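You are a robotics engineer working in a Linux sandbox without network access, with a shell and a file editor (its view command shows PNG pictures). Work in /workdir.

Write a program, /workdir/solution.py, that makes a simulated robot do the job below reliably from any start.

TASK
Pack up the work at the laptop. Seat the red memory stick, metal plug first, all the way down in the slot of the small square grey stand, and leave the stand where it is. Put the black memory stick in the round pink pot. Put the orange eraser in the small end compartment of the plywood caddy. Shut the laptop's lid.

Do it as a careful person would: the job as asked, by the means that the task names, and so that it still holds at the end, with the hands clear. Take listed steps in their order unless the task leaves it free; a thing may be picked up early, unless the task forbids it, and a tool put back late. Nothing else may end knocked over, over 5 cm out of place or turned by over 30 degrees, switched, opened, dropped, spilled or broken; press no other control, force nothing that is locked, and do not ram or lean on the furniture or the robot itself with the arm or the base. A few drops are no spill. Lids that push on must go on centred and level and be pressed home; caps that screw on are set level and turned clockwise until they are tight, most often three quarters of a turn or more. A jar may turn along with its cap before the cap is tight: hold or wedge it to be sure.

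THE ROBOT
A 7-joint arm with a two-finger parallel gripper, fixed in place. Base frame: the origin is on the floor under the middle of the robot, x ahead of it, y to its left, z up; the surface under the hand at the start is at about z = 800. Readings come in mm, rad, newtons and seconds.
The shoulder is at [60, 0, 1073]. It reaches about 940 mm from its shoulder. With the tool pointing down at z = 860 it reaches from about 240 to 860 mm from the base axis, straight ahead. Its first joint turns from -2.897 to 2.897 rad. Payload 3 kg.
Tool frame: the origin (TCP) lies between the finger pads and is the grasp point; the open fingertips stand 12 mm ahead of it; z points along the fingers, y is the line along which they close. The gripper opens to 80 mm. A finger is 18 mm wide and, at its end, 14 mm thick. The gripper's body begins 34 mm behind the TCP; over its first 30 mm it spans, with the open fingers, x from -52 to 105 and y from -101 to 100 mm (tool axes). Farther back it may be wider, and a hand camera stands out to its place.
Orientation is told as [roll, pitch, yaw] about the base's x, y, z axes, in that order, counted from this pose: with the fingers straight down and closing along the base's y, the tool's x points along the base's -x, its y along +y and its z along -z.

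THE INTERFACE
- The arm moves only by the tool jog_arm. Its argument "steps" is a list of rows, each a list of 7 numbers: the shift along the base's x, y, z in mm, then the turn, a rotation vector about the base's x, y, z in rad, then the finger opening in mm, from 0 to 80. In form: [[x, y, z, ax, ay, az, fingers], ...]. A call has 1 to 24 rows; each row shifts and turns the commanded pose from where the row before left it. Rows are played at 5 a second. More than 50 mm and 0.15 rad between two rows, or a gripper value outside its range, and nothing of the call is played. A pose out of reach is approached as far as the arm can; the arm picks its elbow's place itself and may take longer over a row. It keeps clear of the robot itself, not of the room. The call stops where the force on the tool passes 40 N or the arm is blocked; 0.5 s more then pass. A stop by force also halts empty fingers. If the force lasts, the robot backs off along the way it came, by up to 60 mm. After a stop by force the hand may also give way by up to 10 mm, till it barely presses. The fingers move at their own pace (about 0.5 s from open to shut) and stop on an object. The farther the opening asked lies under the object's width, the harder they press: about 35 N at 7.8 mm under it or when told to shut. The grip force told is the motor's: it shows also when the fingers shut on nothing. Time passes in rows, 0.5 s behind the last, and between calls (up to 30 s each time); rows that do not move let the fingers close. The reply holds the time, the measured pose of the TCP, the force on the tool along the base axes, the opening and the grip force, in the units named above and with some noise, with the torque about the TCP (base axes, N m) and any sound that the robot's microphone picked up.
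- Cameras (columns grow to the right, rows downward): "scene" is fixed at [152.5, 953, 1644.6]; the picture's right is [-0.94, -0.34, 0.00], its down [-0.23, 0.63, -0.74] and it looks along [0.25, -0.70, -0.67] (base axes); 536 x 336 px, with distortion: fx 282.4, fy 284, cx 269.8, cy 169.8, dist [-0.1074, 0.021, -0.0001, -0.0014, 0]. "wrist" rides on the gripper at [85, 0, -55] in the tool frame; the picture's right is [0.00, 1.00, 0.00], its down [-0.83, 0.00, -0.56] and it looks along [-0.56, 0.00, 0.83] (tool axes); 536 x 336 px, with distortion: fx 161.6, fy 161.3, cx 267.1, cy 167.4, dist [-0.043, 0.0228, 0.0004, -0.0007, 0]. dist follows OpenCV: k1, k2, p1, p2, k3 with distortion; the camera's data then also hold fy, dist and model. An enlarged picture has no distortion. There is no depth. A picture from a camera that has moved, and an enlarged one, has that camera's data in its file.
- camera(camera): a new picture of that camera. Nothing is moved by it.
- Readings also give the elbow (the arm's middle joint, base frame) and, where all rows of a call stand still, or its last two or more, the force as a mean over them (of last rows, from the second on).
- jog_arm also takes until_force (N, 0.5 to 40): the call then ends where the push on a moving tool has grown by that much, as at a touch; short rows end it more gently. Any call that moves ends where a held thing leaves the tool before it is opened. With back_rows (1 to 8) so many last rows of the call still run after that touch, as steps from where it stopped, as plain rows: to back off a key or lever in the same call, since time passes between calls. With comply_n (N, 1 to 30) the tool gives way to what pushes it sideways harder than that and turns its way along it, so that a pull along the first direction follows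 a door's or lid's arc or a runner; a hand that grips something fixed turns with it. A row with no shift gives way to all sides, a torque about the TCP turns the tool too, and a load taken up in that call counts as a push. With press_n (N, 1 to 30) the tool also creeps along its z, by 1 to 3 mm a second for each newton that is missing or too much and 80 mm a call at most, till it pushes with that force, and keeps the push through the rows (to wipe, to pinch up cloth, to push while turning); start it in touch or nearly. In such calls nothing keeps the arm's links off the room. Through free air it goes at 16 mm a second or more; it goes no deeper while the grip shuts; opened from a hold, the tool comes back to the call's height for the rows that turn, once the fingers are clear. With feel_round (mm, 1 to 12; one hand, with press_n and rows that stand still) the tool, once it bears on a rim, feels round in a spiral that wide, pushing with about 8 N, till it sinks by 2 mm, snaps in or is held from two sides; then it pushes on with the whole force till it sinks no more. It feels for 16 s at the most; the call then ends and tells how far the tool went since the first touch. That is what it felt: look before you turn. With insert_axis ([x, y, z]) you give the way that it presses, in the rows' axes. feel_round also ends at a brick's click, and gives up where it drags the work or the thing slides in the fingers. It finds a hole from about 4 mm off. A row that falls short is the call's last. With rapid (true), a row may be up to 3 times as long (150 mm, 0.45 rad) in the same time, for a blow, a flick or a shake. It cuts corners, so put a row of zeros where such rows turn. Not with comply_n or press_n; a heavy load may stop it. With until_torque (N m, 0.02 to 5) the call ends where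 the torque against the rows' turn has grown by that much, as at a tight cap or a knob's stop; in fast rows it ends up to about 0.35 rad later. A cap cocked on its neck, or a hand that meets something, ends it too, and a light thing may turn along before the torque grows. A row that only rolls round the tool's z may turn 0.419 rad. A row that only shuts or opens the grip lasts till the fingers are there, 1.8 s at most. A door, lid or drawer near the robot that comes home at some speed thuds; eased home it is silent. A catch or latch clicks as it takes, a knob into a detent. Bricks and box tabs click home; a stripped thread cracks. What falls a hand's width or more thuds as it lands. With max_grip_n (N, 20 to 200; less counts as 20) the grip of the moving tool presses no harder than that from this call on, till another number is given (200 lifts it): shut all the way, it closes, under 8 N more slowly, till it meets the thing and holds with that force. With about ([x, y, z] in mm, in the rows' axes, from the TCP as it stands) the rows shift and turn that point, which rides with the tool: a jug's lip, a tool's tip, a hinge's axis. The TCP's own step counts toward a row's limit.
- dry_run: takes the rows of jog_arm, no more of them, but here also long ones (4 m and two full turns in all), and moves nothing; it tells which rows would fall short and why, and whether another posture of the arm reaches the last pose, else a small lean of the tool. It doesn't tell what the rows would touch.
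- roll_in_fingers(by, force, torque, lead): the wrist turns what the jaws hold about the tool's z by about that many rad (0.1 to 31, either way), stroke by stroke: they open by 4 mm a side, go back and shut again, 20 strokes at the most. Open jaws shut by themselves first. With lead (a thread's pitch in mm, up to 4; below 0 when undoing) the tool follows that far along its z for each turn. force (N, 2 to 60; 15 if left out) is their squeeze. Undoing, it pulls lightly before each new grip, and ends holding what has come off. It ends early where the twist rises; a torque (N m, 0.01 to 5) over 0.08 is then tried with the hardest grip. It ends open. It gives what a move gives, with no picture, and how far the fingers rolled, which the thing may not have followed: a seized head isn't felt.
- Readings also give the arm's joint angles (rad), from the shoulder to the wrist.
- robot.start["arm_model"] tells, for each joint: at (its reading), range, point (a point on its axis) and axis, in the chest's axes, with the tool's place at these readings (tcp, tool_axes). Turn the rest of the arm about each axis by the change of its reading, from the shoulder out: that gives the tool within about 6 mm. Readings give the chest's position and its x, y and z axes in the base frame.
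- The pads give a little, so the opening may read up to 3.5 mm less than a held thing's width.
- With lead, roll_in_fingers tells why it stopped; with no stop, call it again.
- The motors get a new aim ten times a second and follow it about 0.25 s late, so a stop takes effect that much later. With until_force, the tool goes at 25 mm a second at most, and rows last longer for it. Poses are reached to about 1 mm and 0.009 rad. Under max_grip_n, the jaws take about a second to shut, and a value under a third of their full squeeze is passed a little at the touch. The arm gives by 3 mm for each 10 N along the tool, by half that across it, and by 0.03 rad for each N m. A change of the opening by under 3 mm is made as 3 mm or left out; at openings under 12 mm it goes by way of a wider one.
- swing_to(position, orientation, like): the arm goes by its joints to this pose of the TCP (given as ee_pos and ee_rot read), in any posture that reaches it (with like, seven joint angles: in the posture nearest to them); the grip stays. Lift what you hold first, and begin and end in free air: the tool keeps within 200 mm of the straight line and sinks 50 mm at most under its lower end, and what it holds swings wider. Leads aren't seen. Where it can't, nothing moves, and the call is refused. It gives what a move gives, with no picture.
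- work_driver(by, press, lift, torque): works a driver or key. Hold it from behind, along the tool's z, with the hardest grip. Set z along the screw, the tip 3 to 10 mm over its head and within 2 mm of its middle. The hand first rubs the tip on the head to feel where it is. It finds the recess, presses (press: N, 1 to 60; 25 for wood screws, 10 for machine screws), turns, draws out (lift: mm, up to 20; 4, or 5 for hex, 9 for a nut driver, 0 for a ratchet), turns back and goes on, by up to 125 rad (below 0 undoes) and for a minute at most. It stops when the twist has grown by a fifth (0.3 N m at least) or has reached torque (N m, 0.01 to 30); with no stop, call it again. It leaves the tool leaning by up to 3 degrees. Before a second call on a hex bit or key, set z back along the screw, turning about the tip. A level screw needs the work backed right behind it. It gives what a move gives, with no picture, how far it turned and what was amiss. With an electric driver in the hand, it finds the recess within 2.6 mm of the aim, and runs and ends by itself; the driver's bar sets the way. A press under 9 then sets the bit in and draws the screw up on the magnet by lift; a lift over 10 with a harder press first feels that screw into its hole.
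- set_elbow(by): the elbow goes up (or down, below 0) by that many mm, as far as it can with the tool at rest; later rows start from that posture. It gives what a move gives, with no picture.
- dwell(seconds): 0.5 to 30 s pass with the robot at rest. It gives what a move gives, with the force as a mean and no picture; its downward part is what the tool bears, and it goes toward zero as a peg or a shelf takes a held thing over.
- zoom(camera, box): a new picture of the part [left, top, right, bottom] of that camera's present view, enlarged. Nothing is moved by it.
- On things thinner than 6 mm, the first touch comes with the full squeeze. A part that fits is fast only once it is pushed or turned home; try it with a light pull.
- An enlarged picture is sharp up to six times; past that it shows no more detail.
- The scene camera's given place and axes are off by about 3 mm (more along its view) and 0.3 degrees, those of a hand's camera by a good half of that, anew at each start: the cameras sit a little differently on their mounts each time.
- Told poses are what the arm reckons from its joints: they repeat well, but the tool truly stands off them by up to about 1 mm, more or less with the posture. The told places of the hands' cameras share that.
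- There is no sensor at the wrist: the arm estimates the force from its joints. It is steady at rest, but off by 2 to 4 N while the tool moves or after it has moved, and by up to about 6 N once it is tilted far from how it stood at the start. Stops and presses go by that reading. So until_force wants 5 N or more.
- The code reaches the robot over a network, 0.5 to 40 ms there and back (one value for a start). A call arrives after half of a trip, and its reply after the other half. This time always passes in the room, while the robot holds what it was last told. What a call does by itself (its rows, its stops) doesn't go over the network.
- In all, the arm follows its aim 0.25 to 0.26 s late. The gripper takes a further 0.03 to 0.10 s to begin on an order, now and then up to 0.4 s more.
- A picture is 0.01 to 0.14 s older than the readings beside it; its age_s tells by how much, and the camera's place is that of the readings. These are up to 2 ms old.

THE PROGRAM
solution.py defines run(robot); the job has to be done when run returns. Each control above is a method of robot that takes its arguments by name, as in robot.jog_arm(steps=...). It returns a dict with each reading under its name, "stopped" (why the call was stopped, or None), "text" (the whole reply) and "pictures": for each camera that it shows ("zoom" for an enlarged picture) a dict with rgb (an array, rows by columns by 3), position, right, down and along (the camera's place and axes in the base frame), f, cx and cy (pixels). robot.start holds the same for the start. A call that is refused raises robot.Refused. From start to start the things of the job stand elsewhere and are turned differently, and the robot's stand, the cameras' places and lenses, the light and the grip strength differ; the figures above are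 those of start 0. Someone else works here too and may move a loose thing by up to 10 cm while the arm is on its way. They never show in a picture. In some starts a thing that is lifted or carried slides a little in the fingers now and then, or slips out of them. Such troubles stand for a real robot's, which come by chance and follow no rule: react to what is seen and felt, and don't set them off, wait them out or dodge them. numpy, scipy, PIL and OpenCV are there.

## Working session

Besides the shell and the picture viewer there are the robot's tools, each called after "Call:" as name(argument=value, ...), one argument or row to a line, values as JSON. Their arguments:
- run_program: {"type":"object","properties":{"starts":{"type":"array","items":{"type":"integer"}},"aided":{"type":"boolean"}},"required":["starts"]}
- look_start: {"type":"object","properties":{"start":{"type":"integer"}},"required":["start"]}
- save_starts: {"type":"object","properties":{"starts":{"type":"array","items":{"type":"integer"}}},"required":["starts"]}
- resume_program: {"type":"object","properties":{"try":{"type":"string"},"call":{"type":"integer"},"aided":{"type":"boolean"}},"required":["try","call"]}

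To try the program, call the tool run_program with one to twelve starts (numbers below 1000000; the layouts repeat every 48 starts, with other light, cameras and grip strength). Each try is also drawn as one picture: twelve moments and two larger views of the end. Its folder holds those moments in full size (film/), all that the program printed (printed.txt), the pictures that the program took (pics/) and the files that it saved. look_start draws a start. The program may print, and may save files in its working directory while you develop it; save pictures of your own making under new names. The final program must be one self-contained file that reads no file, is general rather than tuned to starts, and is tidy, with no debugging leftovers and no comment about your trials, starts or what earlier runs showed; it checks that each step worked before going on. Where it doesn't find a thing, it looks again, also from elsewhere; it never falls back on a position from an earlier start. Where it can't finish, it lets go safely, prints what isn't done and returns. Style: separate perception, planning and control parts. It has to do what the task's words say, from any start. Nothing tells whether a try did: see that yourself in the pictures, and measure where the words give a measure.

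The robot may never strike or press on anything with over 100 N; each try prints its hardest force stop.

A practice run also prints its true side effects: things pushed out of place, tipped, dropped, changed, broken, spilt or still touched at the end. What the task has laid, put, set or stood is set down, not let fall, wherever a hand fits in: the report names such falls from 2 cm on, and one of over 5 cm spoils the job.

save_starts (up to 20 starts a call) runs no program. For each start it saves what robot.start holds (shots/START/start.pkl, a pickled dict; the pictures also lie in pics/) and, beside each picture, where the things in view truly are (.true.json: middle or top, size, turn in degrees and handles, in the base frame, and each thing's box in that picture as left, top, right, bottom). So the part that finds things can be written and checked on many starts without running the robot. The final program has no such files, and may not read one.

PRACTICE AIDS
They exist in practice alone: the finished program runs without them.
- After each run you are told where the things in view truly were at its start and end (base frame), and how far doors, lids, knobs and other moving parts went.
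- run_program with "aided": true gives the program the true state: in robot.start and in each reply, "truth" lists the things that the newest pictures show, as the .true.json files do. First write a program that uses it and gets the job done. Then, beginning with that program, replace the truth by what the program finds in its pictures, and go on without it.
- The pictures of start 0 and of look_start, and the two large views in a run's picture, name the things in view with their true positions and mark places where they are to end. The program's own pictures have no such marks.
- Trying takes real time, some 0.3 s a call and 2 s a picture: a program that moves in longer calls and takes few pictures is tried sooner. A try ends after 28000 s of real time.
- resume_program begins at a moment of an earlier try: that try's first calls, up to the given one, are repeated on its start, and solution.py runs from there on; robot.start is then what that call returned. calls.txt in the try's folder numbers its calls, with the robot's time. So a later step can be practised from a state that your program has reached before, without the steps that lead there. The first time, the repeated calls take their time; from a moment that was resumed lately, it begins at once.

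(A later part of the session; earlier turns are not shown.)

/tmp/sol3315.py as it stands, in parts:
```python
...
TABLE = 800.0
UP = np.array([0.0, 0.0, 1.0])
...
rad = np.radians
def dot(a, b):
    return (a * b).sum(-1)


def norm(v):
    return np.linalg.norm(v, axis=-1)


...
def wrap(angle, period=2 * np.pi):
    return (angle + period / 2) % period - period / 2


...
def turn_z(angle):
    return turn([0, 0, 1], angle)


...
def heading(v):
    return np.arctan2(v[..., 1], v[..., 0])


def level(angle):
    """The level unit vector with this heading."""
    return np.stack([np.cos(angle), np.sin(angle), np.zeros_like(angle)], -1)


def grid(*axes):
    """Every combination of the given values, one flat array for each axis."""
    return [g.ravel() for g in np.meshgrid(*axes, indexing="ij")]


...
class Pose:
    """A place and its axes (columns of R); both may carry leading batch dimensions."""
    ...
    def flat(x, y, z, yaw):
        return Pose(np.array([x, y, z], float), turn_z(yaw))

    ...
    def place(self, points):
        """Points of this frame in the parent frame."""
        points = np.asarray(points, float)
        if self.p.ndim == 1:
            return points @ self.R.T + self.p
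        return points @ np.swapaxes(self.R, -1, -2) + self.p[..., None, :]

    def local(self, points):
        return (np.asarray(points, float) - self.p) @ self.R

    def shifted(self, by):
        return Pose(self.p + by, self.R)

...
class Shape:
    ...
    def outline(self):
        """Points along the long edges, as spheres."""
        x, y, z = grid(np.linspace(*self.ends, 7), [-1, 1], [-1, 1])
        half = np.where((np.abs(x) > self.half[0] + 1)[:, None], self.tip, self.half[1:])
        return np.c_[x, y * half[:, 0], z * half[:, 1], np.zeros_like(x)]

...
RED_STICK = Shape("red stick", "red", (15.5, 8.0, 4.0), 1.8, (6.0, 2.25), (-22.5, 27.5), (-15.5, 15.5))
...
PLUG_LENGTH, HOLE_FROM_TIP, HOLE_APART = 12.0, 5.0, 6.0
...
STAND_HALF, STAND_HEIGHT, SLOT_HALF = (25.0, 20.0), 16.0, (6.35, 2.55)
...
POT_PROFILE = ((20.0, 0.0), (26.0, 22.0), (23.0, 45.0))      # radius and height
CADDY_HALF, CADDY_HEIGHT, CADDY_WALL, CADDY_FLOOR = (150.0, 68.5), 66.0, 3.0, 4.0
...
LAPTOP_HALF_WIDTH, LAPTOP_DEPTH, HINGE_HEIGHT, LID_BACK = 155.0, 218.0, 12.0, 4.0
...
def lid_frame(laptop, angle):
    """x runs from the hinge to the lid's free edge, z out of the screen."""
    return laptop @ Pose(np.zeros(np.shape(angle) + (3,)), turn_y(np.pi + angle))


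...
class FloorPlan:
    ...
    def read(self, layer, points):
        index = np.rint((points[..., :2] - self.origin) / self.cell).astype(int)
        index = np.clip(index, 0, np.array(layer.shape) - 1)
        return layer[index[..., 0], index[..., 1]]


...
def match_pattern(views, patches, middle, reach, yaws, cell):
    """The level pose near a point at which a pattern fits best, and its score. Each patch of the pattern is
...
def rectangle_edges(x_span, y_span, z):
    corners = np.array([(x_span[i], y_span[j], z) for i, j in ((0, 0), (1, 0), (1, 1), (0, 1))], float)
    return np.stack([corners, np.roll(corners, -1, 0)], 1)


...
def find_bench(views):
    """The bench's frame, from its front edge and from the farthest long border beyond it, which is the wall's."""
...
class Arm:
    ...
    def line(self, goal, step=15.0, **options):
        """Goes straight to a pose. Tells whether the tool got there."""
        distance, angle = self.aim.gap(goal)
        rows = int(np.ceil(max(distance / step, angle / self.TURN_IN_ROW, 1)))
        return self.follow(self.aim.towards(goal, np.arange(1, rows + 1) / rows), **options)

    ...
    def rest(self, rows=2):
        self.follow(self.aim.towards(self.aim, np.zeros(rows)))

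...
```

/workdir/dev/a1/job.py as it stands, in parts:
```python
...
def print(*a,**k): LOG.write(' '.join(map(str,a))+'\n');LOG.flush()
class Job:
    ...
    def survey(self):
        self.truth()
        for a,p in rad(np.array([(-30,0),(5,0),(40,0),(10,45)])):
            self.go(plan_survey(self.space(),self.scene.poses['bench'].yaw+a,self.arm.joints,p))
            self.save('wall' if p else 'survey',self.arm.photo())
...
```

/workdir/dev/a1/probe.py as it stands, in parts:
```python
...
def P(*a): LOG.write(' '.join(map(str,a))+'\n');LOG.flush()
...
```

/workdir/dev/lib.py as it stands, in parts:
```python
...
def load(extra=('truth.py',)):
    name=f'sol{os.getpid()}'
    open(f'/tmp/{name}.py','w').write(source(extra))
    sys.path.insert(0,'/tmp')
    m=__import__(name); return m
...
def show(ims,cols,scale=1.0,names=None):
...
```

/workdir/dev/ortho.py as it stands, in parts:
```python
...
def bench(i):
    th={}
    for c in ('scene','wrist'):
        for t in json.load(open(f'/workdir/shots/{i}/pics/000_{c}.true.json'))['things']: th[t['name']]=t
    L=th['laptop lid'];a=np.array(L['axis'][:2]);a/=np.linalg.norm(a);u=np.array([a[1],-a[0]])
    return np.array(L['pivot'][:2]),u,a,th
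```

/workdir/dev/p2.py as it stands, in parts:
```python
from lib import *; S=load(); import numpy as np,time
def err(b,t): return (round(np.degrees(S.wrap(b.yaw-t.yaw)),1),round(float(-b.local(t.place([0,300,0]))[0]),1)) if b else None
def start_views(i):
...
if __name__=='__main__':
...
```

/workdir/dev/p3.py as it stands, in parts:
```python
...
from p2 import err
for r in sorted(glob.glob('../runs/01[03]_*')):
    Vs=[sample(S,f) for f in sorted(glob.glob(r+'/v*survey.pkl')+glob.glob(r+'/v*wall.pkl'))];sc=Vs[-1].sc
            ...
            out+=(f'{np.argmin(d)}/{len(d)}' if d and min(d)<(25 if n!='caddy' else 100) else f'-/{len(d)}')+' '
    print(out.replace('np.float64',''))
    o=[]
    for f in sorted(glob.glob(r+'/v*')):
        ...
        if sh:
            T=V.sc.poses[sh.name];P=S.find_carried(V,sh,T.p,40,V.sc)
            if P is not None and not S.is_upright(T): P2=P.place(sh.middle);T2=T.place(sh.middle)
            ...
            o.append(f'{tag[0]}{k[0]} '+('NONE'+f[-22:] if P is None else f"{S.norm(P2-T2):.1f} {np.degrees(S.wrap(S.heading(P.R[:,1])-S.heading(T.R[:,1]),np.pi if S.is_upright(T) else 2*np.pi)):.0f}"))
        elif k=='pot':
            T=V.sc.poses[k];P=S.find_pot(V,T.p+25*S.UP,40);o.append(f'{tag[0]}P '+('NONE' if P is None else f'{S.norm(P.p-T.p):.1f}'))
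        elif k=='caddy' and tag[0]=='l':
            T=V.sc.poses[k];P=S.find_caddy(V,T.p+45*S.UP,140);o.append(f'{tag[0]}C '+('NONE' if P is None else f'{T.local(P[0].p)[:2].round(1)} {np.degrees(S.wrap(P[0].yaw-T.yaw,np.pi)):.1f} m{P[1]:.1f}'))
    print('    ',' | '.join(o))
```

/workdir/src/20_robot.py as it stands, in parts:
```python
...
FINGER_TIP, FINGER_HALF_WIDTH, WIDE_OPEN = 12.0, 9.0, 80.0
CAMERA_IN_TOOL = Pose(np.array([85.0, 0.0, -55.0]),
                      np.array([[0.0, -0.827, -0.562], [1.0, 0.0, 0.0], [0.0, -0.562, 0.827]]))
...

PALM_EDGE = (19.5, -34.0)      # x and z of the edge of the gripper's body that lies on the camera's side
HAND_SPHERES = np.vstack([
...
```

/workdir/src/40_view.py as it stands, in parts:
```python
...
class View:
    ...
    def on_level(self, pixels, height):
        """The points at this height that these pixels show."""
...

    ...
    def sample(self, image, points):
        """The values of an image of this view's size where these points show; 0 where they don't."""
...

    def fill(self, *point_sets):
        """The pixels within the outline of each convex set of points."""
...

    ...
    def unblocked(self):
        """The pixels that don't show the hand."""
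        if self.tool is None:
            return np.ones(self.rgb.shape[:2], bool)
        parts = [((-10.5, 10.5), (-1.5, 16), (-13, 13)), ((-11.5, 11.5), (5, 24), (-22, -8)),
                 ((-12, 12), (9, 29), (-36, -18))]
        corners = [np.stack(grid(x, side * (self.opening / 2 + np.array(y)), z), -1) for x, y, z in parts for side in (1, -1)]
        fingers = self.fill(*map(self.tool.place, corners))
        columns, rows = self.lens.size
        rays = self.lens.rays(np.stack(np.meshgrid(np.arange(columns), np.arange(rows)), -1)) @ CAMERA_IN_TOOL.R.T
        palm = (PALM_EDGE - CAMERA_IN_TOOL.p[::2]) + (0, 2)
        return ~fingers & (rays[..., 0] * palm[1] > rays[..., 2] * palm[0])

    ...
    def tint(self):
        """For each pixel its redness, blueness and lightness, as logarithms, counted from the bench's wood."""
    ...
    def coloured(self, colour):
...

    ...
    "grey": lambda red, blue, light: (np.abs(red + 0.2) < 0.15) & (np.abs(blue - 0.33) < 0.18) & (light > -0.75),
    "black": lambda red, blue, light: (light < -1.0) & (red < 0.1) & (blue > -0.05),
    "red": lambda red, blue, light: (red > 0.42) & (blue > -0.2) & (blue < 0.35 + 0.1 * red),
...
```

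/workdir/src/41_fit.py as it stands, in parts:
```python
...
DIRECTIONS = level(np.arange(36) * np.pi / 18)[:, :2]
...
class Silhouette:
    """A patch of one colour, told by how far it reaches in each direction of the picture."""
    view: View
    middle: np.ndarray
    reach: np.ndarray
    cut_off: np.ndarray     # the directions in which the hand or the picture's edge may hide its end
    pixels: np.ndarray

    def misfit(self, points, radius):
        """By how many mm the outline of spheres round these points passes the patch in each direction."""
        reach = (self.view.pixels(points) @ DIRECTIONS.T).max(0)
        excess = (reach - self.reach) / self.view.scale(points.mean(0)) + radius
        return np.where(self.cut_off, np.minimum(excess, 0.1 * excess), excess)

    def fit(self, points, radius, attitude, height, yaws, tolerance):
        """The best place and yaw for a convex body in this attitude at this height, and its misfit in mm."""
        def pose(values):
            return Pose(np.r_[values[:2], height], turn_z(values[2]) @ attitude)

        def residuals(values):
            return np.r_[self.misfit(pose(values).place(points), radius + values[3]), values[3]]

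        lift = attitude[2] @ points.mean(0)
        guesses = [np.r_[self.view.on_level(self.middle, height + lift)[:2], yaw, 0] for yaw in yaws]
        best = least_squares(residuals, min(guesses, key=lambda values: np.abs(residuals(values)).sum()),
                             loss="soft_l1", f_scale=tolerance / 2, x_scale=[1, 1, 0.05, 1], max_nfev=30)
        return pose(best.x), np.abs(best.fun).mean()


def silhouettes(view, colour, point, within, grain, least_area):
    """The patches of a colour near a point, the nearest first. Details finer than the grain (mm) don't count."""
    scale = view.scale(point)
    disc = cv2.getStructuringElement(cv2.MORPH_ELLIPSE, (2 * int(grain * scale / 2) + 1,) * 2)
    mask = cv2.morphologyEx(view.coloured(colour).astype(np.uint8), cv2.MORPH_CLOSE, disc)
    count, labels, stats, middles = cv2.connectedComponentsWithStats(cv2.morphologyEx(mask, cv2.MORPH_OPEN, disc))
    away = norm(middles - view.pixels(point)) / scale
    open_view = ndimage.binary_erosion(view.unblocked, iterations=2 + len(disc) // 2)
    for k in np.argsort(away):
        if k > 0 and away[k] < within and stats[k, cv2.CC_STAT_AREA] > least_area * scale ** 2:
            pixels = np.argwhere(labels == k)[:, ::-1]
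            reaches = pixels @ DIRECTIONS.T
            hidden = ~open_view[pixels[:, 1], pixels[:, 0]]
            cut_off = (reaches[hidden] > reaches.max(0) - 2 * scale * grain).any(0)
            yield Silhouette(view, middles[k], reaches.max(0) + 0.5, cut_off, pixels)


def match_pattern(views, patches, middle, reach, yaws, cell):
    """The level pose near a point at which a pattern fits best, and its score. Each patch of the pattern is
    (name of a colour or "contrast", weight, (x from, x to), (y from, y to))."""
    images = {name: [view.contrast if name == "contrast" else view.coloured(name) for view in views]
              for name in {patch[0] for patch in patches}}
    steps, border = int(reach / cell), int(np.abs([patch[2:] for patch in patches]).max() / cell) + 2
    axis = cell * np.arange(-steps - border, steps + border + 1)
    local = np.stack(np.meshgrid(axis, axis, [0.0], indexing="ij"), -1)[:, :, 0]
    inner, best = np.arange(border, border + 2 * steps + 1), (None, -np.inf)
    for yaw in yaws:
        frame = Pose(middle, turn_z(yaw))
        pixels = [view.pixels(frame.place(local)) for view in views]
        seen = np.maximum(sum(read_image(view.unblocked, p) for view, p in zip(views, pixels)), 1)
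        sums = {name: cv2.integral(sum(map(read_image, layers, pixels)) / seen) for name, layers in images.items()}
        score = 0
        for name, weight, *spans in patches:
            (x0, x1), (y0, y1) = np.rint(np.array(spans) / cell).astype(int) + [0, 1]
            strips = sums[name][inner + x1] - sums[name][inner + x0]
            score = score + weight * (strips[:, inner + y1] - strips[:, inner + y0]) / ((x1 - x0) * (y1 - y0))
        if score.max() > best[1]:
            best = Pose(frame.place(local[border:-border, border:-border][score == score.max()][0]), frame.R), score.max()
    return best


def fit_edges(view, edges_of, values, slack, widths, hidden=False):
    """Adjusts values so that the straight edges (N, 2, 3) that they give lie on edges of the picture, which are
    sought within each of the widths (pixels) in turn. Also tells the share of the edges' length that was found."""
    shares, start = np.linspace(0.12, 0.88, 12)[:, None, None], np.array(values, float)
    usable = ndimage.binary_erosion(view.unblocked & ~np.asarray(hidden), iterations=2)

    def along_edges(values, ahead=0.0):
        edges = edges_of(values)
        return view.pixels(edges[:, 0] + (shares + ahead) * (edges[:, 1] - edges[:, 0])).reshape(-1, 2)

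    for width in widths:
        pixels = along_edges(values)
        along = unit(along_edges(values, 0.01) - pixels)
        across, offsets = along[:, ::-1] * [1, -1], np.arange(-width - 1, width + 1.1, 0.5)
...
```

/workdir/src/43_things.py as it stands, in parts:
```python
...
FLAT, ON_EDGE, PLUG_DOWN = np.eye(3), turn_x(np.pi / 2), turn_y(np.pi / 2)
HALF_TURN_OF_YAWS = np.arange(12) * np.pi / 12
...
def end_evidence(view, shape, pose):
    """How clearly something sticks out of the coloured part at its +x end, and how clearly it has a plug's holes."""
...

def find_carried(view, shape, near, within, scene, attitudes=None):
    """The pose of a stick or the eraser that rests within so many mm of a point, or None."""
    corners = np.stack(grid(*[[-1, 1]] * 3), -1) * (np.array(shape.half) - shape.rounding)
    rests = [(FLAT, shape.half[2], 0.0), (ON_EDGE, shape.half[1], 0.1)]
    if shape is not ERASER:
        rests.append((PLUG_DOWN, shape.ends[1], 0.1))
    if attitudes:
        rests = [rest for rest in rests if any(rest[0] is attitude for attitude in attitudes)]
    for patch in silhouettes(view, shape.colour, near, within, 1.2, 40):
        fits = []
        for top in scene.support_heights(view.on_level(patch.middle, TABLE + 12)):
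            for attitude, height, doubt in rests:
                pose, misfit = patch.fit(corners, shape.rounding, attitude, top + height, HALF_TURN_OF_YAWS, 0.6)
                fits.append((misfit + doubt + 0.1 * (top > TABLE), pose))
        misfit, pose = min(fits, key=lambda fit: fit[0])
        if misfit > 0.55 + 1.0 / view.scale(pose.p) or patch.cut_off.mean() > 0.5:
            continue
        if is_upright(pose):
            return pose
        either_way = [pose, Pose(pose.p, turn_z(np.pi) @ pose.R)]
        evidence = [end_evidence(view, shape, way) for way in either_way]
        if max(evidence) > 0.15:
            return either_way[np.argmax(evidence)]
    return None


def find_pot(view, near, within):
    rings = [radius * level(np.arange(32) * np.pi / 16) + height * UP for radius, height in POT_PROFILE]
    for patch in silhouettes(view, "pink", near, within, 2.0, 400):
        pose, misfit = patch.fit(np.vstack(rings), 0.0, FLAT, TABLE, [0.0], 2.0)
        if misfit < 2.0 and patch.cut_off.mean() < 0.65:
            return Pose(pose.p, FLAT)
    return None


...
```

View /workdir/view/a.png

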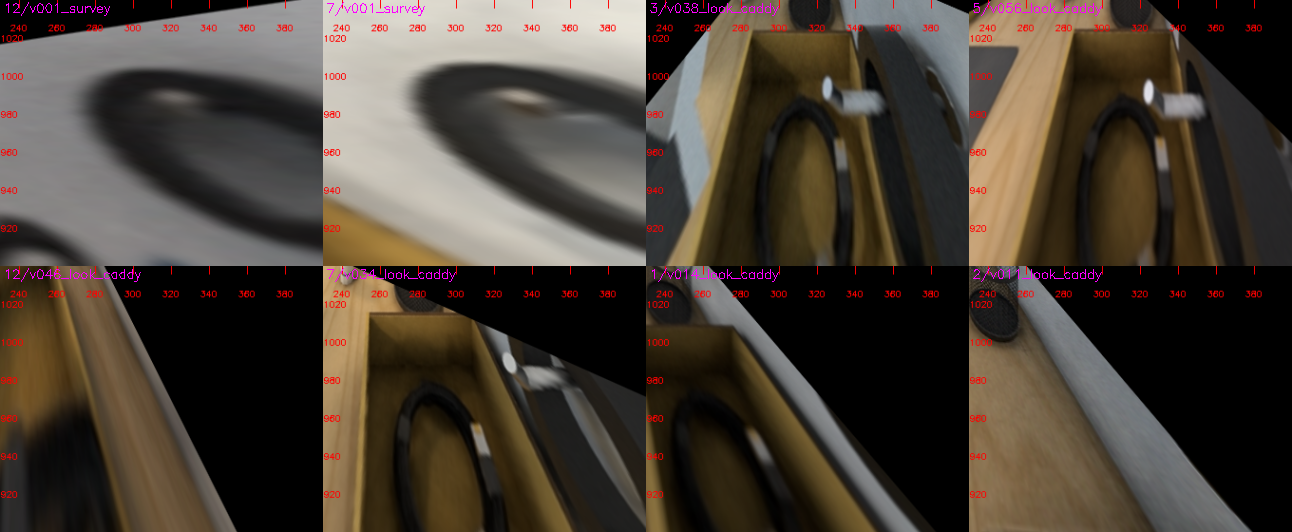

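```bash
cd /workdir && python3 - <<'EOF'
s=open('src/20_robot.py').read()
s=s.replace("PALM_EDGE = (19.5, -34.0)      # x and z of the edge of the gripper's body that lies on the camera's side","PALM_EDGE = (9.0, -32.5)      # x and z of the point beyond which the gripper's body blocks the camera's view")
open('src/20_robot.py','w').write(s)
s=open('src/40_view.py').read()
s=s.replace("palm = (PALM_EDGE - CAMERA_IN_TOOL.p[::2]) + (0, 2)","palm = PALM_EDGE - CAMERA_IN_TOOL.p[::2]")
s=s.replace("((-10.5, 10.5), (-1.5, 16), (-13, 13)), ((-11.5, 11.5), (5, 24), (-22, -8)),\n                 ((-12, 12), (9, 29), (-36, -18))","((-10.5, 10.5), (-1.5, 16), (-9, 13)), ((-11.5, 11.5), (6, 24), (-22, -7)),\n                 ((-12, 12), (9, 29), (-36, -18))")
open('src/40_view.py','w').write(s)
s=open('src/41_fit.py').read()
a=s.index('def silhouettes');b=s.index('def match_pattern')
s=s[:a]+'''def disc(diameter):
    return cv2.getStructuringElement(cv2.MORPH_ELLIPSE, (2 * int(diameter / 2) + 1,) * 2)


def silhouettes(view, mask, point, within, grain, least_area, gap=1.0):
    """The patches of a mask near a point, the nearest first. Gaps are bridged and details finer than the grain
    are dropped; all sizes are in mm."""
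    scale = view.scale(point)
    bridged = ndimage.binary_fill_holes(cv2.morphologyEx(mask.astype(np.uint8), cv2.MORPH_CLOSE, disc(gap * scale)))
    solid = cv2.morphologyEx(bridged.astype(np.uint8), cv2.MORPH_OPEN, disc(grain * scale))
    _, labels, stats, middles = cv2.connectedComponentsWithStats(solid)
    away = norm(middles - view.pixels(point)) / scale
    open_view = ndimage.binary_erosion(view.unblocked, iterations=2 + int(grain * scale / 2))
    for k in np.argsort(away):
        if k > 0 and away[k] < within and stats[k, cv2.CC_STAT_AREA] > least_area * scale ** 2:
            pixels = np.argwhere(labels == k)[:, ::-1]
            reaches = pixels @ DIRECTIONS.T
            hidden = ~open_view[pixels[:, 1], pixels[:, 0]]
            cut_off = (reaches[hidden] > reaches.max(0) - scale * grain).any(0)
            yield Silhouette(view, middles[k], reaches.max(0) + 0.5, cut_off)


def fills(view, mask, outline, slack):
    """Whether a mask covers what shows of a convex body, and ends within so many mm of its outline."""
    inside = view.fill(outline)
    outside = ndimage.distance_transform_edt(~inside) / view.scale(outline.mean(0))
    depth = ndimage.distance_transform_edt(inside) / view.scale(outline.mean(0))
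    rim, beyond = ((band > slack) & (band < 3 * slack) & view.unblocked for band in (depth, outside))
    return mask[rim].sum() >= 0.55 * rim.sum() and mask[beyond].sum() <= 0.12 * beyond.sum()


'''+s[b:]
s=s.replace("    pixels: np.ndarray\n","")
open('src/41_fit.py','w').write(s)
s=open('src/43_things.py').read()
s=s.replace('''    for patch in silhouettes(view, shape.colour, near, within, 1.2, 40):''','''    for patch in silhouettes(view, body_mask(view, shape, near, within), near, within, 2.5, 60):''')
s=s.replace('''def find_carried(view, shape, near, within, scene, attitudes=None):
    """The pose of a stick or the eraser that rests within so many mm of a point, or None."""''','''def body_mask(view, shape, near, within):
    """The pixels of the thing's colour; for black, without the shadows round it."""
    mask = view.coloured(shape.colour)
    if shape.colour == "black":
        patch = next(silhouettes(view, mask, near, within, 4.0, 60), None)
        if patch:
            core = view.fill(view.on_level(patch.middle, near[2]) + 5 * np.vstack([np.eye(3), -np.eye(3)])) & mask
            if core.any():
                _, blue, light = np.median(view.tint[core], 0)
                mask &= (view.tint[..., 2] < 0.72 * light) & (view.tint[..., 1] > 0.55 * blue)
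    return mask


def find_carried(view, shape, near, within, scene, like=None):
    """The pose of a stick or the eraser that rests within so many mm of a point, or None. If it is said to be
    like a pose, it is taken to rest in the same way and to point nearly the same way."""''')
s=s.replace('''    if attitudes:
        rests = [rest for rest in rests if any(rest[0] is attitude for attitude in attitudes)]
''','''    if like:
        rests = [max(rests, key=lambda rest: abs(rest[0][2] @ like.R[2]))]
''')
s=s.replace('''        if misfit > 0.55 + 1.0 / view.scale(pose.p) or patch.cut_off.mean() > 0.5:''','''        if misfit > 0.7 + 0.6 / view.scale(pose.p) or patch.cut_off.mean() > 0.5:''')
s=s.replace('''        evidence = [end_evidence(view, shape, way) for way in either_way]
''','''        evidence = [way.R[:, 0] @ like.R[:, 0] if like else end_evidence(view, shape, way) for way in either_way]
''')
a=s.index('def find_pot')
s=s[:a]+'''def pot_outline():
    return np.vstack([radius * level(np.arange(32) * np.pi / 16) + height * UP for radius, height in POT_PROFILE])


def find_pot(view, near, within):
    for patch in silhouettes(view, view.coloured("pink"), near, within, 2.0, 400, gap=6):
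        pose, misfit = patch.fit(pot_outline(), 0.0, FLAT, TABLE, [0.0], 2.0)
        if misfit < 2.0 and patch.cut_off.mean() < 0.5:
            return pose
    return None


def caddy_outline():
    x, y, z = grid([-1, 1], [-1, 1], [0, CADDY_HEIGHT])
    return np.c_[x * CADDY_HALF[0], y * CADDY_HALF[1], z]


def find_caddy(view, near, within):
    """The caddy's pose. The black lead that stands beside the small end compartment tells its ends apart."""
    for patch in silhouettes(view, view.coloured("plywood"), near, within, 9.0, 9000, gap=30):
        pose, misfit = patch.fit(caddy_outline(), 0.0, FLAT, TABLE, HALF_TURN_OF_YAWS, 3.0)
        if misfit > 4.5 or patch.cut_off.mean() > 0.45:
            continue
        either_way = [pose, pose @ Pose.flat(0, 0, 0, np.pi)]
        angle, aside = grid(np.linspace(0.35, np.pi - 0.35, 15), np.linspace(-8, 8, 9))
        arch = np.c_[69 + aside, 54 * np.cos(angle), CADDY_HEIGHT + 54 * np.sin(angle)].reshape(15, 9, 3)
        darkness = [view.sample(view.coloured("black"), way.place(arch.reshape(-1, 3))).reshape(15, 9).max(1).mean()
                    for way in either_way]
        return either_way[np.argmax(darkness)], misfit, darkness
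    return None
'''
open('src/43_things.py','w').write(s)
s=open('dev/p3.py').read()
s=s.replace("T.p,40,V.sc)","T.p,40,V.sc,T if tag[0]=='n' else None)")
s=s.replace("for r in sorted","for r in sorted").replace("    print(out.replace('np.float64',''))\n","")
s=s.replace("        elif k=='pot':","        elif tag in('near_pot','near_caddy'):\n            T=V.sc.poses[k];f=lambda d:S.fills(V,V.coloured(dict(pot='pink',caddy='plywood')[k]),T.place(S.pot_outline() if k=='pot' else S.caddy_outline())+d,5)\n            o.append(f'n{k} '+''.join(str(int(f(np.array(d)))) for d in ((0,0,0),(15,0,0),(-15,0,0),(0,15,0),(0,-15,0))))\n        elif k=='pot':")
s=s.replace("T.yaw,np.pi)):.1f} m{P[1]:.1f}","T.yaw)):.1f} m{P[1]:.1f} {np.round(P[2],1)}")
open('dev/p3.py','w').write(s)
EOF
cd dev; time python3 p3.py
```

```text
     lr 2.7 0 | nr 3.3 -0 | lr 5.2 1 | nr 7.0 -0 | lr 0.1 0 | nr 2.4 2 | lP 2.4 | lb 3.0 -0 | nb 2.2 0
     lr 2.5 0 | lr 1.8 -0 | lr 1.7 -0 | lP 1.2 | lb 1.5 -0 | nb 2.8 -1 | npot 11000 | lC [ 2.5 -3.4] -0.4 m1.7 [0.4 1. ] | le 1.1 0 | lC [ 2.8 -3.8] -0.2 m1.8 [0.3 1. ] | le 1.0 -0 | lC [ 2.3 -3.5] -0.2 m1.6 [0.4 1. ] | le 1.5 0
     lr 1.4 -0 | lr 1.6 -0 | lr 1.4 0 | lP 2.5 | lb 2.3 -0 | nb 2.0 1 | lC [1.3 0.2] 0.3 m1.5 [1.  0.3] | le 2.2 -0 | lC [ 0.6 -0.7] 0.3 m1.4 [1.  0.3] | le 1.9 -1 | lC [ 0.9 -0.2] 0.2 m1.6 [1.  0.3] | le 2.0 -1
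     lr 2.7 0 | nr 1.0 0 | lr 2.1 -2 | nr 2.6 -0 | lP 1.0 | lb 2.1 -0 | nb 1.0 -1 | npot 11000 | lC [ 1.9 -2.4] -0.2 m1.3 [1.  0.3] | le 1.8 0 | ne 0.9 -0 | ncaddy 10000
     lr 0.4 0 | nr 1.6 -0 | lr 0.5 -0 | nr 2.9 0 | lr 0.9 -0 | nr NONEart3/v015_near_red.pkl | lP 1.3 | lb 0.2 0 | nb 1.2 1 | lb 0.8 -0 | nb 3.6 -1 | npot 10010 | lC [-1.2 -3.7] -0.3 m1.3 [0.3 1. ] | le 0.5 -1 | ne 0.7 -1 | le 0.6 -0 | ne 1.0 0 | ncaddy 10000
     lr 2.6 0 | nr 5.5 0 | lr 1.8 -0 | nr 1.4 4 | lP 1.5 | lb 2.1 -0 | nb 4.4 -0 | npot 10000 | lC [-0.2 -4.2] -0.0 m1.2 [0.4 1. ] | le 0.2 -0 | ne 2.0 -0 | ncaddy 10000
     lr 1.6 -0 | nr 1.5 -0 | lr 2.4 0 | nr 2.3 1 | lP 2.5 | lb 0.8 -0 | nb 2.0 -0 | lP 0.4 | lb 1.3 0 | nb 1.3 -0 | npot 10000 | lC NONE | le 1.0 -1 | ne NONE7/v036_near_eraser.pkl | le 0.9 -0 | ne 0.8 0 | ncaddy 10000
real	0m25.431s
user	0m26.917s
sys	0m1.366s
```

```bash
cd /workdir/dev && cat > p6.py <<'EOF'
from lib import *; S=load(); import numpy as np,cv2
ims=[];Vs=[sample(S,f) for f in sys.argv[1:]]
for V in Vs:
    y,z=np.meshgrid(np.arange(-8,26,.11),np.arange(16,-22,-.11))
    for side in (1,):
        im=V.sample(V.rgb,V.tool.place(np.stack([9+0*y,side*(V.opening/2+y),z],-1))).astype(np.uint8)
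        for k in range(-5,26,5): cv2.line(im,(int((k+8)/.11),0),(int((k+8)/.11),8),(255,0,0),1);cv2.putText(im,str(k),(int((k+8)/.11)-5,32),0,.3,(255,0,0),1)
        for k in range(-20,16,5): cv2.putText(im,'- '+str(k),(0,int((16-k)/.11)+3),0,.3,(255,0,0),1)
        ims.append(im)
show(ims,4,1,[V.name for V in Vs])
EOF
python3 p6.py ../runs/010_start1/v010* ../runs/010_start0/v011* ../runs/013_start3/*near_pot* ../runs/013_start5/v002*
```

```text
(no output)
```

View /workdir/view/a.png

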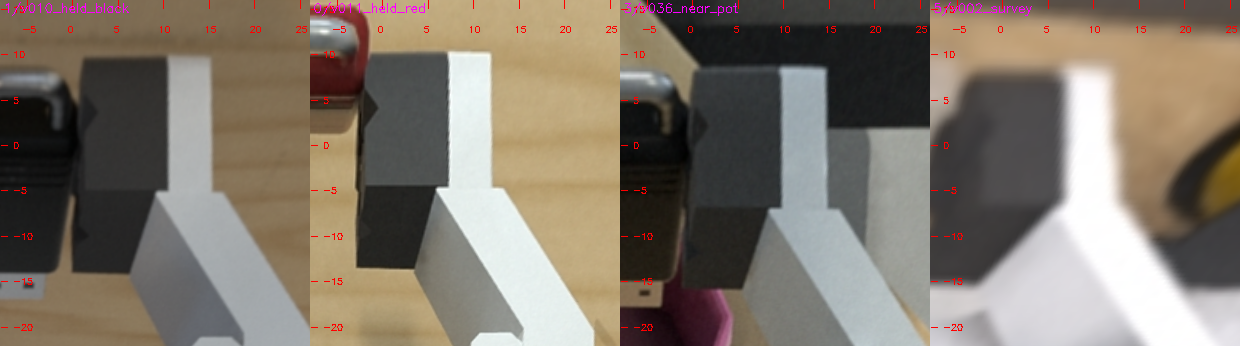

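```bash
cd /workdir && python3 - <<'EOF'
s=open('src/41_fit.py').read()
s=s.replace("def fit_edges(view, edges_of, values, slack, widths, hidden=False):","def fit_edges(view, edges_of, values, slack, widths, usable):")
s=s.replace("    usable = ndimage.binary_erosion(view.unblocked & ~np.asarray(hidden), iterations=2)\n","    usable = ndimage.binary_erosion(usable, iterations=2)\n")
s+='''

def camera_offset(view):
    """How far the hand's camera sits from its stated place, in the tool's axes, told by where the fingers show."""
    outer, seam, tip, root = FINGER_MARKS
    marks = np.array([[(seam, root), (seam, tip)], [(outer, root), (outer, tip)], [(1, tip), (outer, tip)]])
    edges = np.vstack([np.insert(marks * [side, 1] + [side * view.opening / 2, 0], 0, FINGER_HALF_WIDTH, -1) for side in (1, -1)])
    everywhere, scale = np.ones_like(view.unblocked), view.scale(view.tool.p)
    fits = [fit_edges(view, lambda offset: view.tool.place(edges - offset), [0, y, 0], np.full(3, 8.0),
                      np.maximum(scale * np.array([2.5, 1.2, 0.6]), 2), everywhere) for y in (0, -2.5, 2.5)]
    offset, share = max(fits, key=lambda fit: fit[1])
    return offset if share > 0.7 and norm(offset) < 7 else None
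'''
open('src/41_fit.py','w').write(s)
s=open('src/20_robot.py').read()
s=s.replace("CAMERA_IN_TOOL = Pose","FINGER_MARKS = (14.0, 9.3, 9.3, -5.0)      # on a fingertip's side: y of its back and of its pad's seam, z of its ends\nCAMERA_IN_TOOL = Pose")
open('src/20_robot.py','w').write(s)
EOF
cat > dev/p7.py <<'EOF'
from lib import *; S=load(); import numpy as np,time
from p2 import start_views
O=[S.camera_offset(start_views(i)[1]) for i in range(40)];print([i for i,o in enumerate(O) if o is None]);A=np.array([o for o in O if o is not None]);print(A.mean(0).round(2),A.std(0).round(2))
for r in sorted(glob.glob('../runs/01[03]_*')):
    i=int(r.split('start')[1]);Vs=[sample(S,f) for f in sorted(glob.glob(r+'/v*survey.pkl')+glob.glob(r+'/v*wall.pkl'))]
    os_=[S.camera_offset(V) for V in Vs];print(i,O[i].round(1) if O[i] is not None else None,[o.round(1).tolist() if o is not None else None for o in os_])
    off=np.median([o for o in os_ if o is not None],0)-A.mean(0);o=[]
    for f in sorted(glob.glob(r+'/v*')):
        tag=f.split('/')[-1][5:-4];k=tag.split('_')[-1];sh=dict(red=S.RED_STICK,black=S.BLACK_STICK,eraser=S.ERASER).get(k)
        if not sh or tag[:4] not in('look','near'): continue
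        e=[]
        for g in (0,1):
            V=sample(S,f);V.camera=V.camera.shifted(g*V.tool.R@off);T=V.sc.poses[sh.name];P=S.find_carried(V,sh,T.p,40,V.sc,T if tag[0]=='n' else None)
            e.append(np.nan if P is None else S.norm(P.p-T.p))
        o.append(f'{tag[0]}{k[0]} {e[0]:.1f}>{e[1]:.1f}')
    print('   ',' '.join(o))
EOF
cd dev; time python3 p7.py
```

```text
[]
[-0.25  0.62 -0.7 ] [1.36 1.09 1.64]
0 [ 1.4  1.9 -2.2] [[1.9, 2.1, -2.5], [1.5, 2.0, -2.6], [1.5, 1.5, -2.3]]
    lr 2.7>1.0 nr 3.3>2.3 lr 5.2>2.9 nr 7.0>5.7 lr 0.1>1.5 nr 2.4>2.7 lb 3.0>0.8 nb 2.2>2.0
1 [ 1.5 -1.4 -3. ] [[1.5, -1.5, -2.6], [1.7, -1.0, -2.1], [1.7, -0.6, -2.5]]
    lr 2.4>0.5 lr 1.8>1.3 lr 1.7>1.5 lb 1.5>2.1 nb 2.8>2.6 le 1.1>1.5 le 1.0>1.6 le 1.5>1.1
2 [-1.6  1.1 -0.1] [[-1.7, 0.8, -0.0], [-1.4, 1.3, -0.3], [-1.3, 1.4, -0.2]]
    lr 1.4>0.9 lr 1.6>0.9 lr 1.4>0.9 lb 2.2>1.2 nb 2.0>2.0 le 2.2>1.1 le 2.0>0.8 le 2.1>1.0
12 [-2.9  1.3  1.3] [[0.9, 3.8, -1.9], [0.5, 3.6, -0.9], [-2.8, 0.5, 1.9], [1.1, 3.7, -0.5]]
    lr 2.7>4.3 nr 1.0>2.0 lr 2.1>3.2 nr 2.6>4.5 lb 2.1>3.3 nb 1.0>2.7 le 1.9>2.8 ne 0.9>3.9
3 [-1.2  1.   0.6] [[-1.5, 0.7, 1.9], [-1.6, 0.4, 1.8], [-1.6, 0.1, 2.1], [-1.4, 1.0, 2.4]]
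    lr 0.4>1.5 nr 1.6>0.8 lr 0.5>0.9 nr 2.9>2.1 lr 0.9>0.9 nr nan>nan lb 0.2>1.2 nb 1.2>0.3 lb 0.8>0.9 nb 3.6>2.4 le 0.5>1.1 ne 0.7>1.3 le 0.6>0.7 ne 1.0>0.2
5 [ 1.4  1.  -0.8] [[1.2, 1.1, -0.3], [1.0, 1.6, -0.1], [0.9, 1.4, 0.0], [0.9, 1.5, 0.2]]
    lr 2.6>1.3 nr 5.5>2.8 lr 1.8>0.3 nr 1.4>0.7 lb 2.1>1.5 nb 4.4>2.5 le 0.2>1.3 ne 1.9>0.3
7 [ 0.1  0.3 -1.3] [[-0.1, -0.1, -0.5], [-0.5, -0.2, -0.5], [-0.8, -0.4, -0.5], [-0.6, 0.1, -0.4]]
    lr 1.6>1.5 nr 1.5>1.2 lr 2.4>1.7 nr 2.3>1.6 lb 0.8>0.1 nb 2.0>1.9 lb 1.3>1.5 nb 1.3>1.5 le 1.1>1.0 ne nan>nan le 0.8>0.5 ne 0.8>0.1
real	0m18.474s
user	0m18.078s
sys	0m0.850s
```

```bash
cd /workdir && python3 - <<'EOF'
s=open('src/41_fit.py').read()
a=s.index('def camera_offset')
s=s[:a]+'''def camera_offset(view):
    """How far the hand's camera sits from its stated place, in the tool's axes. It is told by the corner
    on each fingertip where the dark pad meets the white finger."""
    ys, zs = PAD_CORNER[0] + np.arange(-9, 9, 0.1), PAD_CORNER[1] + np.arange(-12, 9, 0.1)
    y, z = np.meshgrid(view.opening / 2 + ys, zs, indexing="ij")
    stated, seen = [], []
    for side in (1, -1):
        face = view.sample(view.rgb.mean(-1), view.tool.place(np.stack([0 * y + FINGER_HALF_WIDTH, side * y, z], -1)))
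        step = ndimage.gaussian_filter(face, (8, 2), order=(1, 0))
        profile = step[:, 20:80].mean(1) / (60 + np.roll(face[:, 20:80].mean(1), 15))
        k = profile.argmax()
        k += step[max(k - 15, 0):k + 16, 20:80].mean(1).argmax() - min(k, 15)
        past_tip = np.flatnonzero(step[k, 50:] < 0.5 * np.median(step[k, 20:80]))
        if not len(past_tip):
            return np.zeros(3)
        stated.append([FINGER_HALF_WIDTH, side * (view.opening / 2 + PAD_CORNER[0]), PAD_CORNER[1]])
        seen.append([FINGER_HALF_WIDTH, side * y[k, 0], zs[50 + past_tip[0]]])
    targets = view.pixels(view.tool.place(seen))
    offset = least_squares(lambda shift: (view.pixels(view.tool.place(stated - shift)) - targets).ravel(), np.zeros(3)).x
    return offset if norm(offset) < 7 else np.zeros(3)
'''
open('src/41_fit.py','w').write(s)
s=open('src/20_robot.py').read()
import re
s=re.sub("FINGER_MARKS.*\n","PAD_CORNER = (9.3, 9.3)      # y, from the pad's face, and z of the pad's outer corner at the fingertip\n",s)
open('src/20_robot.py','w').write(s)
EOF
cd dev; time python3 p7.py
```

```text
[]
[-0.17  0.44 -0.63] [1.48 1.16 1.64]
0 [ 1.9  2.  -2.6] [[2.2, 2.1, -2.7], [1.8, 1.9, -2.7], [1.8, 1.5, -2.4]]
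    lr 2.7>0.8 nr 3.3>2.2 lr 5.2>2.7 nr 7.0>5.6 lr 0.1>1.6 nr 2.4>2.8 lb 3.0>0.5 nb 2.2>2.0
1 [ 1.8 -1.6 -2.9] [[1.9, -1.5, -3.0], [2.0, -1.0, -2.5], [2.1, -0.9, -2.8]]
    lr 2.4>0.3 lr 1.8>1.2 lr 1.7>1.4 lb 1.5>2.0 nb 2.8>2.6 le 1.1>1.6 le 1.0>1.7 le 1.5>1.2
2 [-1.4  1.1 -0.2] [[-1.5, 0.9, 0.0], [-1.1, 1.3, -0.5], [-1.1, 1.4, -0.3]]
    lr 1.4>0.6 lr 1.6>0.7 lr 1.4>0.8 lb 2.2>1.0 nb 2.0>2.0 le 2.2>1.3 le 2.0>0.8 le 2.1>1.1
12 [-2.4  1.5  1.6] [[-2.3, 1.4, 1.3], [-2.6, 0.8, 1.5], [-2.5, 0.5, 1.9], [-2.3, 1.2, 2.6]]
    lr 2.7>0.4 nr 1.0>0.4 lr 2.1>0.8 nr 2.6>1.9 lb 2.1>0.7 nb 1.0>1.1 le 1.9>1.2 ne 0.9>1.3
3 [-0.8  0.7  0.3] [[-1.1, 0.6, 1.7], [-1.2, 0.3, 1.5], [-1.2, -0.0, 1.7], [-1.2, 1.1, 2.3]]
    lr 0.4>1.3 nr 1.6>0.9 lr 0.5>0.6 nr 2.9>2.0 lr 0.9>0.8 nr nan>nan lb 0.2>0.9 nb 1.2>0.4 lb 0.8>0.8 nb 3.6>2.5 le 0.5>0.9 ne 0.7>1.2 le 0.6>0.5 ne 1.0>0.3
5 [ 1.6  0.8 -0.4] [[1.6, 1.1, -0.3], [1.3, 1.4, -0.4], [1.3, 1.3, -0.3], [1.1, 1.5, 0.3]]
    lr 2.6>1.0 nr 5.5>2.7 lr 1.8>0.2 nr 1.4>0.7 lb 2.1>1.4 nb 4.4>2.6 le 0.2>1.6 ne 1.9>0.3
7 [ 0.3 -0.  -1.2] [[0.2, -0.2, -0.6], [-0.2, -0.4, -0.6], [-0.5, -0.5, -0.7], [-0.4, 0.0, -0.1]]
    lr 1.6>1.3 nr 1.5>1.2 lr 2.4>1.6 nr 2.3>1.6 lb 0.8>0.3 nb 2.0>1.9 lb 1.3>1.4 nb 1.3>1.5 le 1.1>0.8 ne nan>nan le 0.8>0.4 ne 0.8>0.1
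real	0m12.899s
user	0m13.337s
sys	0m0.426s
```

```bash
cd /workdir && python3 - <<'EOF'
s=open('src/20_robot.py').read()
s=s.replace("PAD_CORNER = (9.3, 9.3)","PAD_CORNER = (9.3, 10.0)")
open('src/20_robot.py','w').write(s)
s=open('src/43_things.py').read()
s=s.replace("return either_way[np.argmax(darkness)], misfit, darkness","return either_way[np.argmax(darkness)]")
s+='''

def seen_block_edges(frame, x_span, y_span, height, camera):
    """The edges that outline a block whose top lies in this frame: those of its foot on the sides that show."""
    edges = rectangle_edges(x_span, y_span, 0)
    outward = np.cross(edges[:, 1] - edges[:, 0], UP)
    edges[dot(outward, frame.local(camera) - edges[:, 0]) > 0, :, 2] = -height
    return edges


def fit_stand(view, guess, usable, widths, with_slot=True, free_height=False):
    """The stand's pose, refined on its edges, and the share of them that was found."""
    (x, y), (slot_x, slot_y) = STAND_HALF, SLOT_HALF
    edges = seen_block_edges(guess, (-x, x), (-y, y), STAND_HEIGHT, view.camera.p)
    if with_slot:
        edges = np.vstack([edges, rectangle_edges((-slot_x, slot_x), (-slot_y, slot_y), 0)])
    values, share = fit_edges(view, lambda values: Pose.flat(*values).place(edges), np.r_[guess.p, guess.yaw],
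                              np.array([10, 10, 5 if free_height else 0.01, 0.3]),
                              np.maximum(view.scale(guess.p) * np.array(widths), 2), usable)
    return Pose.flat(*values), share


def find_stand(view, near, within, with_slot=True):
    (x, y), top = STAND_HALF, TABLE + STAND_HEIGHT
    patches = [("grey", 1.0, (2 - x, x - 2), (2 - y, y - 2)), ("contrast", -1.5, (4 - x, x - 4), (4 - y, y - 4))]
    for sign in (1, -1):
        patches += [("contrast", 0.3, (sign * x, sign * x), (-y, y)), ("contrast", 0.3, (-x, x), (sign * y, sign * y))]
    if with_slot:
        patches += [("dark", 1.0, (-5, 5), (-1, 1)), ("dark", -1.0, (-12, 12), (-9, 9))]
    guess, score = match_pattern([view], patches, np.r_[near[:2], top], within, np.arange(30) * np.pi / 30, 1.0)
    if score < (1.7 if with_slot else 0.9):
        return None
    pose, share = fit_stand(view, guess, view.unblocked, [2.0, 1.0, 0.5], with_slot)
    return pose, score, share


def find_plug(view, tip):
    """The pose of a downward plug's tip, told by its two holes. The height is taken from the pose expected,
    whose x lies along the plug's width."""
    facing = np.sign(tip.local(view.camera.p)[1])
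    holes_at = np.array([0, facing * RED_STICK.tip[1], HOLE_FROM_TIP])
    axis, cell = np.arange(-9, 9.01, 0.1), 0.1
    x, z = np.meshgrid(axis, axis, indexing="ij")
    face = tip.place(holes_at + np.stack([x, 0 * x, z], -1))
    light = view.sample(np.log(view.rgb.mean(-1) + 10), face)
    square = ndimage.uniform_filter(light, 15)
    darker = np.min([np.roll(square, (i, j), (0, 1)) for i, j in ((20, 0), (-20, 0), (0, 21), (0, -21))], 0) - square
    apart = int(HOLE_APART / cell)
    pair = np.minimum(darker[:-apart], darker[apart:])[10:-10, 25:-25]
    if pair.max() < 0.08:
        return None
    first = np.add(np.unravel_index(pair.argmax(), pair.shape), (10, 25))
    holes = []
    for i, j in (first, first + (apart, 0)):
        part = np.s_[max(i - 18, 0):i + 19, j - 18:j + 19]
        weights = np.maximum(square[i, j] + 0.6 * darker[i, j] - light[part], 0)
        holes.append(np.average(face[part], (0, 1), np.repeat(weights[..., None], 3, -1)))
    holes = view.on_level(view.pixels(np.array(holes)), tip.p[2] + HOLE_FROM_TIP)
    R = turn_z(heading(holes[1] - holes[0]))
    return Pose(holes.mean(0) - R @ holes_at, R), pair.max(), norm(holes[1] - holes[0])


def spot_laptop(views, bench):
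    """The open laptop, roughly: a grey palm rest before a dark keyboard, on wood."""
    y, front = LAPTOP_HALF_WIDTH, -LAPTOP_DEPTH
    patches = [("grey", 1.0, (front + 5, front + 85), (10 - y, y - 10)), ("black", 1.0, (front + 105, -25), (25 - y, y - 25)),
               ("wood", 0.5, (front - 35, front - 10), (-y, y)), ("wood", 0.25, (front, -60), (y + 10, y + 30)),
               ("wood", 0.25, (front, -60), (-y - 30, -y - 10))]
    middle = bench.place([-350, 0, HINGE_HEIGHT])
    pose, score = match_pattern(views, patches, middle, 800, bench.yaw + rad(np.arange(-45, 46, 5)), 10.0)
    return pose, score


def fit_laptop(view, guess, angles, width):
    """The laptop's pose and its lid's angle, which lies near one of these, and the share of the edges found."""
    y = LAPTOP_HALF_WIDTH
    base = seen_block_edges(guess.shifted(-2 * UP), (-LAPTOP_DEPTH, 0), (-y, y), HINGE_HEIGHT - 2, view.camera.p)
    base = base[[0, 2, 3]] - 2 * UP
    lid = rectangle_edges((20, LAPTOP_DEPTH), (-y, y), -LID_BACK / 2)[:3]

    def edges_of(values):
        pose = Pose.flat(*values[:2], guess.p[2], values[2])
        return np.vstack([pose.place(base), lid_frame(pose, values[3]).place(lid)])

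    def strength(values):
        edges = edges_of(values)[3:]
        points = edges[:, 0] + np.linspace(0, 1, 30)[:, None, None] * (edges[:, 1] - edges[:, 0])
        return view.sample(blurred, points).mean()

    scale, slack = view.scale(guess.p), np.array([30, 30, 0.2, 0.2])
    blurred, values = cv2.GaussianBlur(view.contrast, (0, 0), 1.5), np.r_[guess.p[:2], guess.yaw, 0]
    values, _ = fit_edges(view, lambda values: edges_of(values)[:3], values, slack,
                          np.maximum(scale * width * np.array([1, 0.5, 0.25]), 2), view.unblocked)
    values[3] = max(angles, key=lambda angle: strength(np.r_[values[:3], angle]))
    values, share = fit_edges(view, edges_of, values, slack, np.maximum(scale * np.array([5, 3]), 2), view.unblocked)
    return Pose.flat(*values[:2], guess.p[2], values[2]), values[3], share
'''
open('src/43_things.py','w').write(s)
s=open('src/40_view.py').read()
s=s.replace('''    "black": lambda''','''    "dark": lambda red, blue, light: light < -0.85,
    "black": lambda''')
open('src/40_view.py','w').write(s)
EOF
cat > dev/p8.py <<'EOF'
from lib import *; S=load(); import numpy as np,time
def pe(P,T,per=2*np.pi): return f'{T.local(P.p)[:2].round(1)} {np.degrees(S.wrap(P.yaw-T.yaw,per)):.1f}'
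for r in sorted(glob.glob('../runs/01[03]_*')):
    Vs=[sample(S,f) for f in sorted(glob.glob(r+'/v*survey.pkl')+glob.glob(r+'/v*wall.pkl'))];off=np.median([S.camera_offset(V) for V in Vs],0)
    def cal(V): V.camera=V.camera.shifted(V.tool.R@off);return V
    Vs=[cal(V) for V in Vs];b=S.find_bench(Vs);t=time.time();P,sc=S.spot_laptop(Vs[:3],b);T=Vs[0].sc.poses['laptop'];o=[f'{r[8:]} spot {pe(P,T)} s{sc:.2f} {time.time()-t:.1f}s']
    for V in Vs[:2]:
        Q,a,sh=S.fit_laptop(V,P,np.radians(np.arange(60,131,1)),20);o.append(f'{pe(Q,T)} {np.degrees(a):.0f} sh{sh:.2f}')
    for f in sorted(glob.glob(r+'/v*')):
        tag=f.split('/')[-1][5:-4]
        if tag.endswith('laptop'):
            V=cal(sample(S,f));T=V.sc.poses['laptop'];Q,a,sh=S.fit_laptop(V,P,np.radians(np.arange(0,131,1)),20);o.append(f'{tag[0]}L {pe(Q,T)} {np.degrees(a):.0f} sh{sh:.2f}')
        if tag.endswith('stand'):
            V=cal(sample(S,f));T=V.sc.poses['stand'];t=time.time();Q=S.find_stand(V,T.p+[5,5,0],30,tag[0]!='a');o.append(f'{tag[0]}S '+(f'{pe(Q[0],T,np.pi)} s{Q[1]:.2f} sh{Q[2]:.2f}' if Q else 'NONE'))
        if tag=='look_caddy':
            V=cal(sample(S,f));T=V.sc.poses['caddy'];Q=S.find_caddy(V,T.p+45*S.UP,140);o.append('C '+(pe(Q,T) if Q else 'NONE'))
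    print(' | '.join(o))
EOF
cd dev; time python3 p8.py
```

```text
010_start0 spot [-4.8 -3.2] -0.0 s2.86 0.3s | [ 1.9 -1.8] 0.1 99 sh0.79 | [1.1 1.1] 0.4 99 sh0.82 | lS [0.2 0.9] 0.5 s2.74 sh1.00 | nS [-0.2 -0. ] 0.4 s2.64 sh0.98
010_start1 spot [-8.7  3.8] -0.2 s2.95 0.3s | [-1.   0.5] 0.5 94 sh0.82 | [-1.9 -3.8] 0.3 99 sh0.65 | C [ 1.  -1.2] -0.3 | C [ 1.3 -1.6] -0.2 | C [ 0.8 -1.4] -0.2 | lL [ 1.2 -0.3] 0.1 -2 sh1.00 | aL [-2.2 -2. ] -0.3 -1 sh0.51
010_start2 spot [-12.4   4. ] -0.3 s2.93 0.3s | [-2.3 -1.7] 0.1 94 sh0.86 | [-2.6 -5.9] 0.3 98 sh0.64 | C [0.2 1.4] 0.3 | C [-0.5  0.6] 0.3 | C [-0.2  1. ] 0.2 | lL [2.4 0.1] -0.2 99 sh0.83 | aL [-1.9 -2.1] -0.5 -1 sh0.50
013_start12 spot [-8.7  5.3] -0.1 s2.91 0.3s | [-0.8  0.4] 0.4 91 sh0.72 | [ 0.2 -1.4] 0.4 98 sh0.69 | lS [-1.1  0.6] -0.3 s2.58 sh1.00 | nS [-1.3  0.9] -0.6 s2.35 sh0.97 | aS [-1.1  0.2] -0.1 s1.54 sh1.00 | C [ 1.8 -0. ] -0.2 | lL [ 2.1 -1.2] 0.1 -1 sh0.67 | aL [-7.  -1.6] -0.6 -1 sh0.46
013_start3 spot [-6.1  3.7] -0.3 s2.89 0.3s | [-0.7 -3.9] -0.4 94 sh0.82 | [-0.1 -5.1] 0.3 98 sh0.57 | lS [-0.1 -0.1] -0.4 s2.49 sh1.00 | nS [0.2 0.1] 0.1 s2.28 sh1.00 | aS [-0.2 -0.5] -0.5 s1.35 sh1.00 | C [-0.4 -3.8] -0.3 | lL [ 2.5 -0.2] -0.0 -1 sh0.61 | aL [-5.3 -0.4] -0.6 -1 sh0.46
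013_start5 spot [-7.5  3.9] -0.3 s2.92 0.3s | [-1.2 -3.3] -0.2 94 sh0.79 | [-1.2 -6.8] -0.2 98 sh0.47 | lS [-1.1 -1.4] 0.5 s2.85 sh0.88 | nS [-0.9 -0.4] 0.5 s2.78 sh0.94 | aS [-1.2 -0.6] -0.3 s1.95 sh1.00 | C [-0.3 -2.2] 0.0 | lL [ 2.2 -2.2] -0.0 -1 sh0.61 | aL [11.  -0.3] -0.8 -1 sh0.49 | aL [-2.2 -0.6] -0.9 -1 sh0.51
013_start7 spot [-5.3  3.4] -0.3 s2.88 0.3s | [1.9 0.7] 0.6 94 sh0.82 | [-0.2 -3.4] 0.2 98 sh0.60 | lS [0.7 0.7] -0.2 s2.82 sh1.00 | nS [-0.7  0.4] 0.3 s2.52 sh0.92 | aS [ 0.7 -0.3] -0.4 s1.61 sh1.00 | C NONE | lL [ 2.2 -3.3] -0.2 -1 sh0.67 | aL [-5.4 -0.6] -0.8 -1 sh0.47
real	0m12.731s
user	0m12.568s
sys	0m0.465s
```

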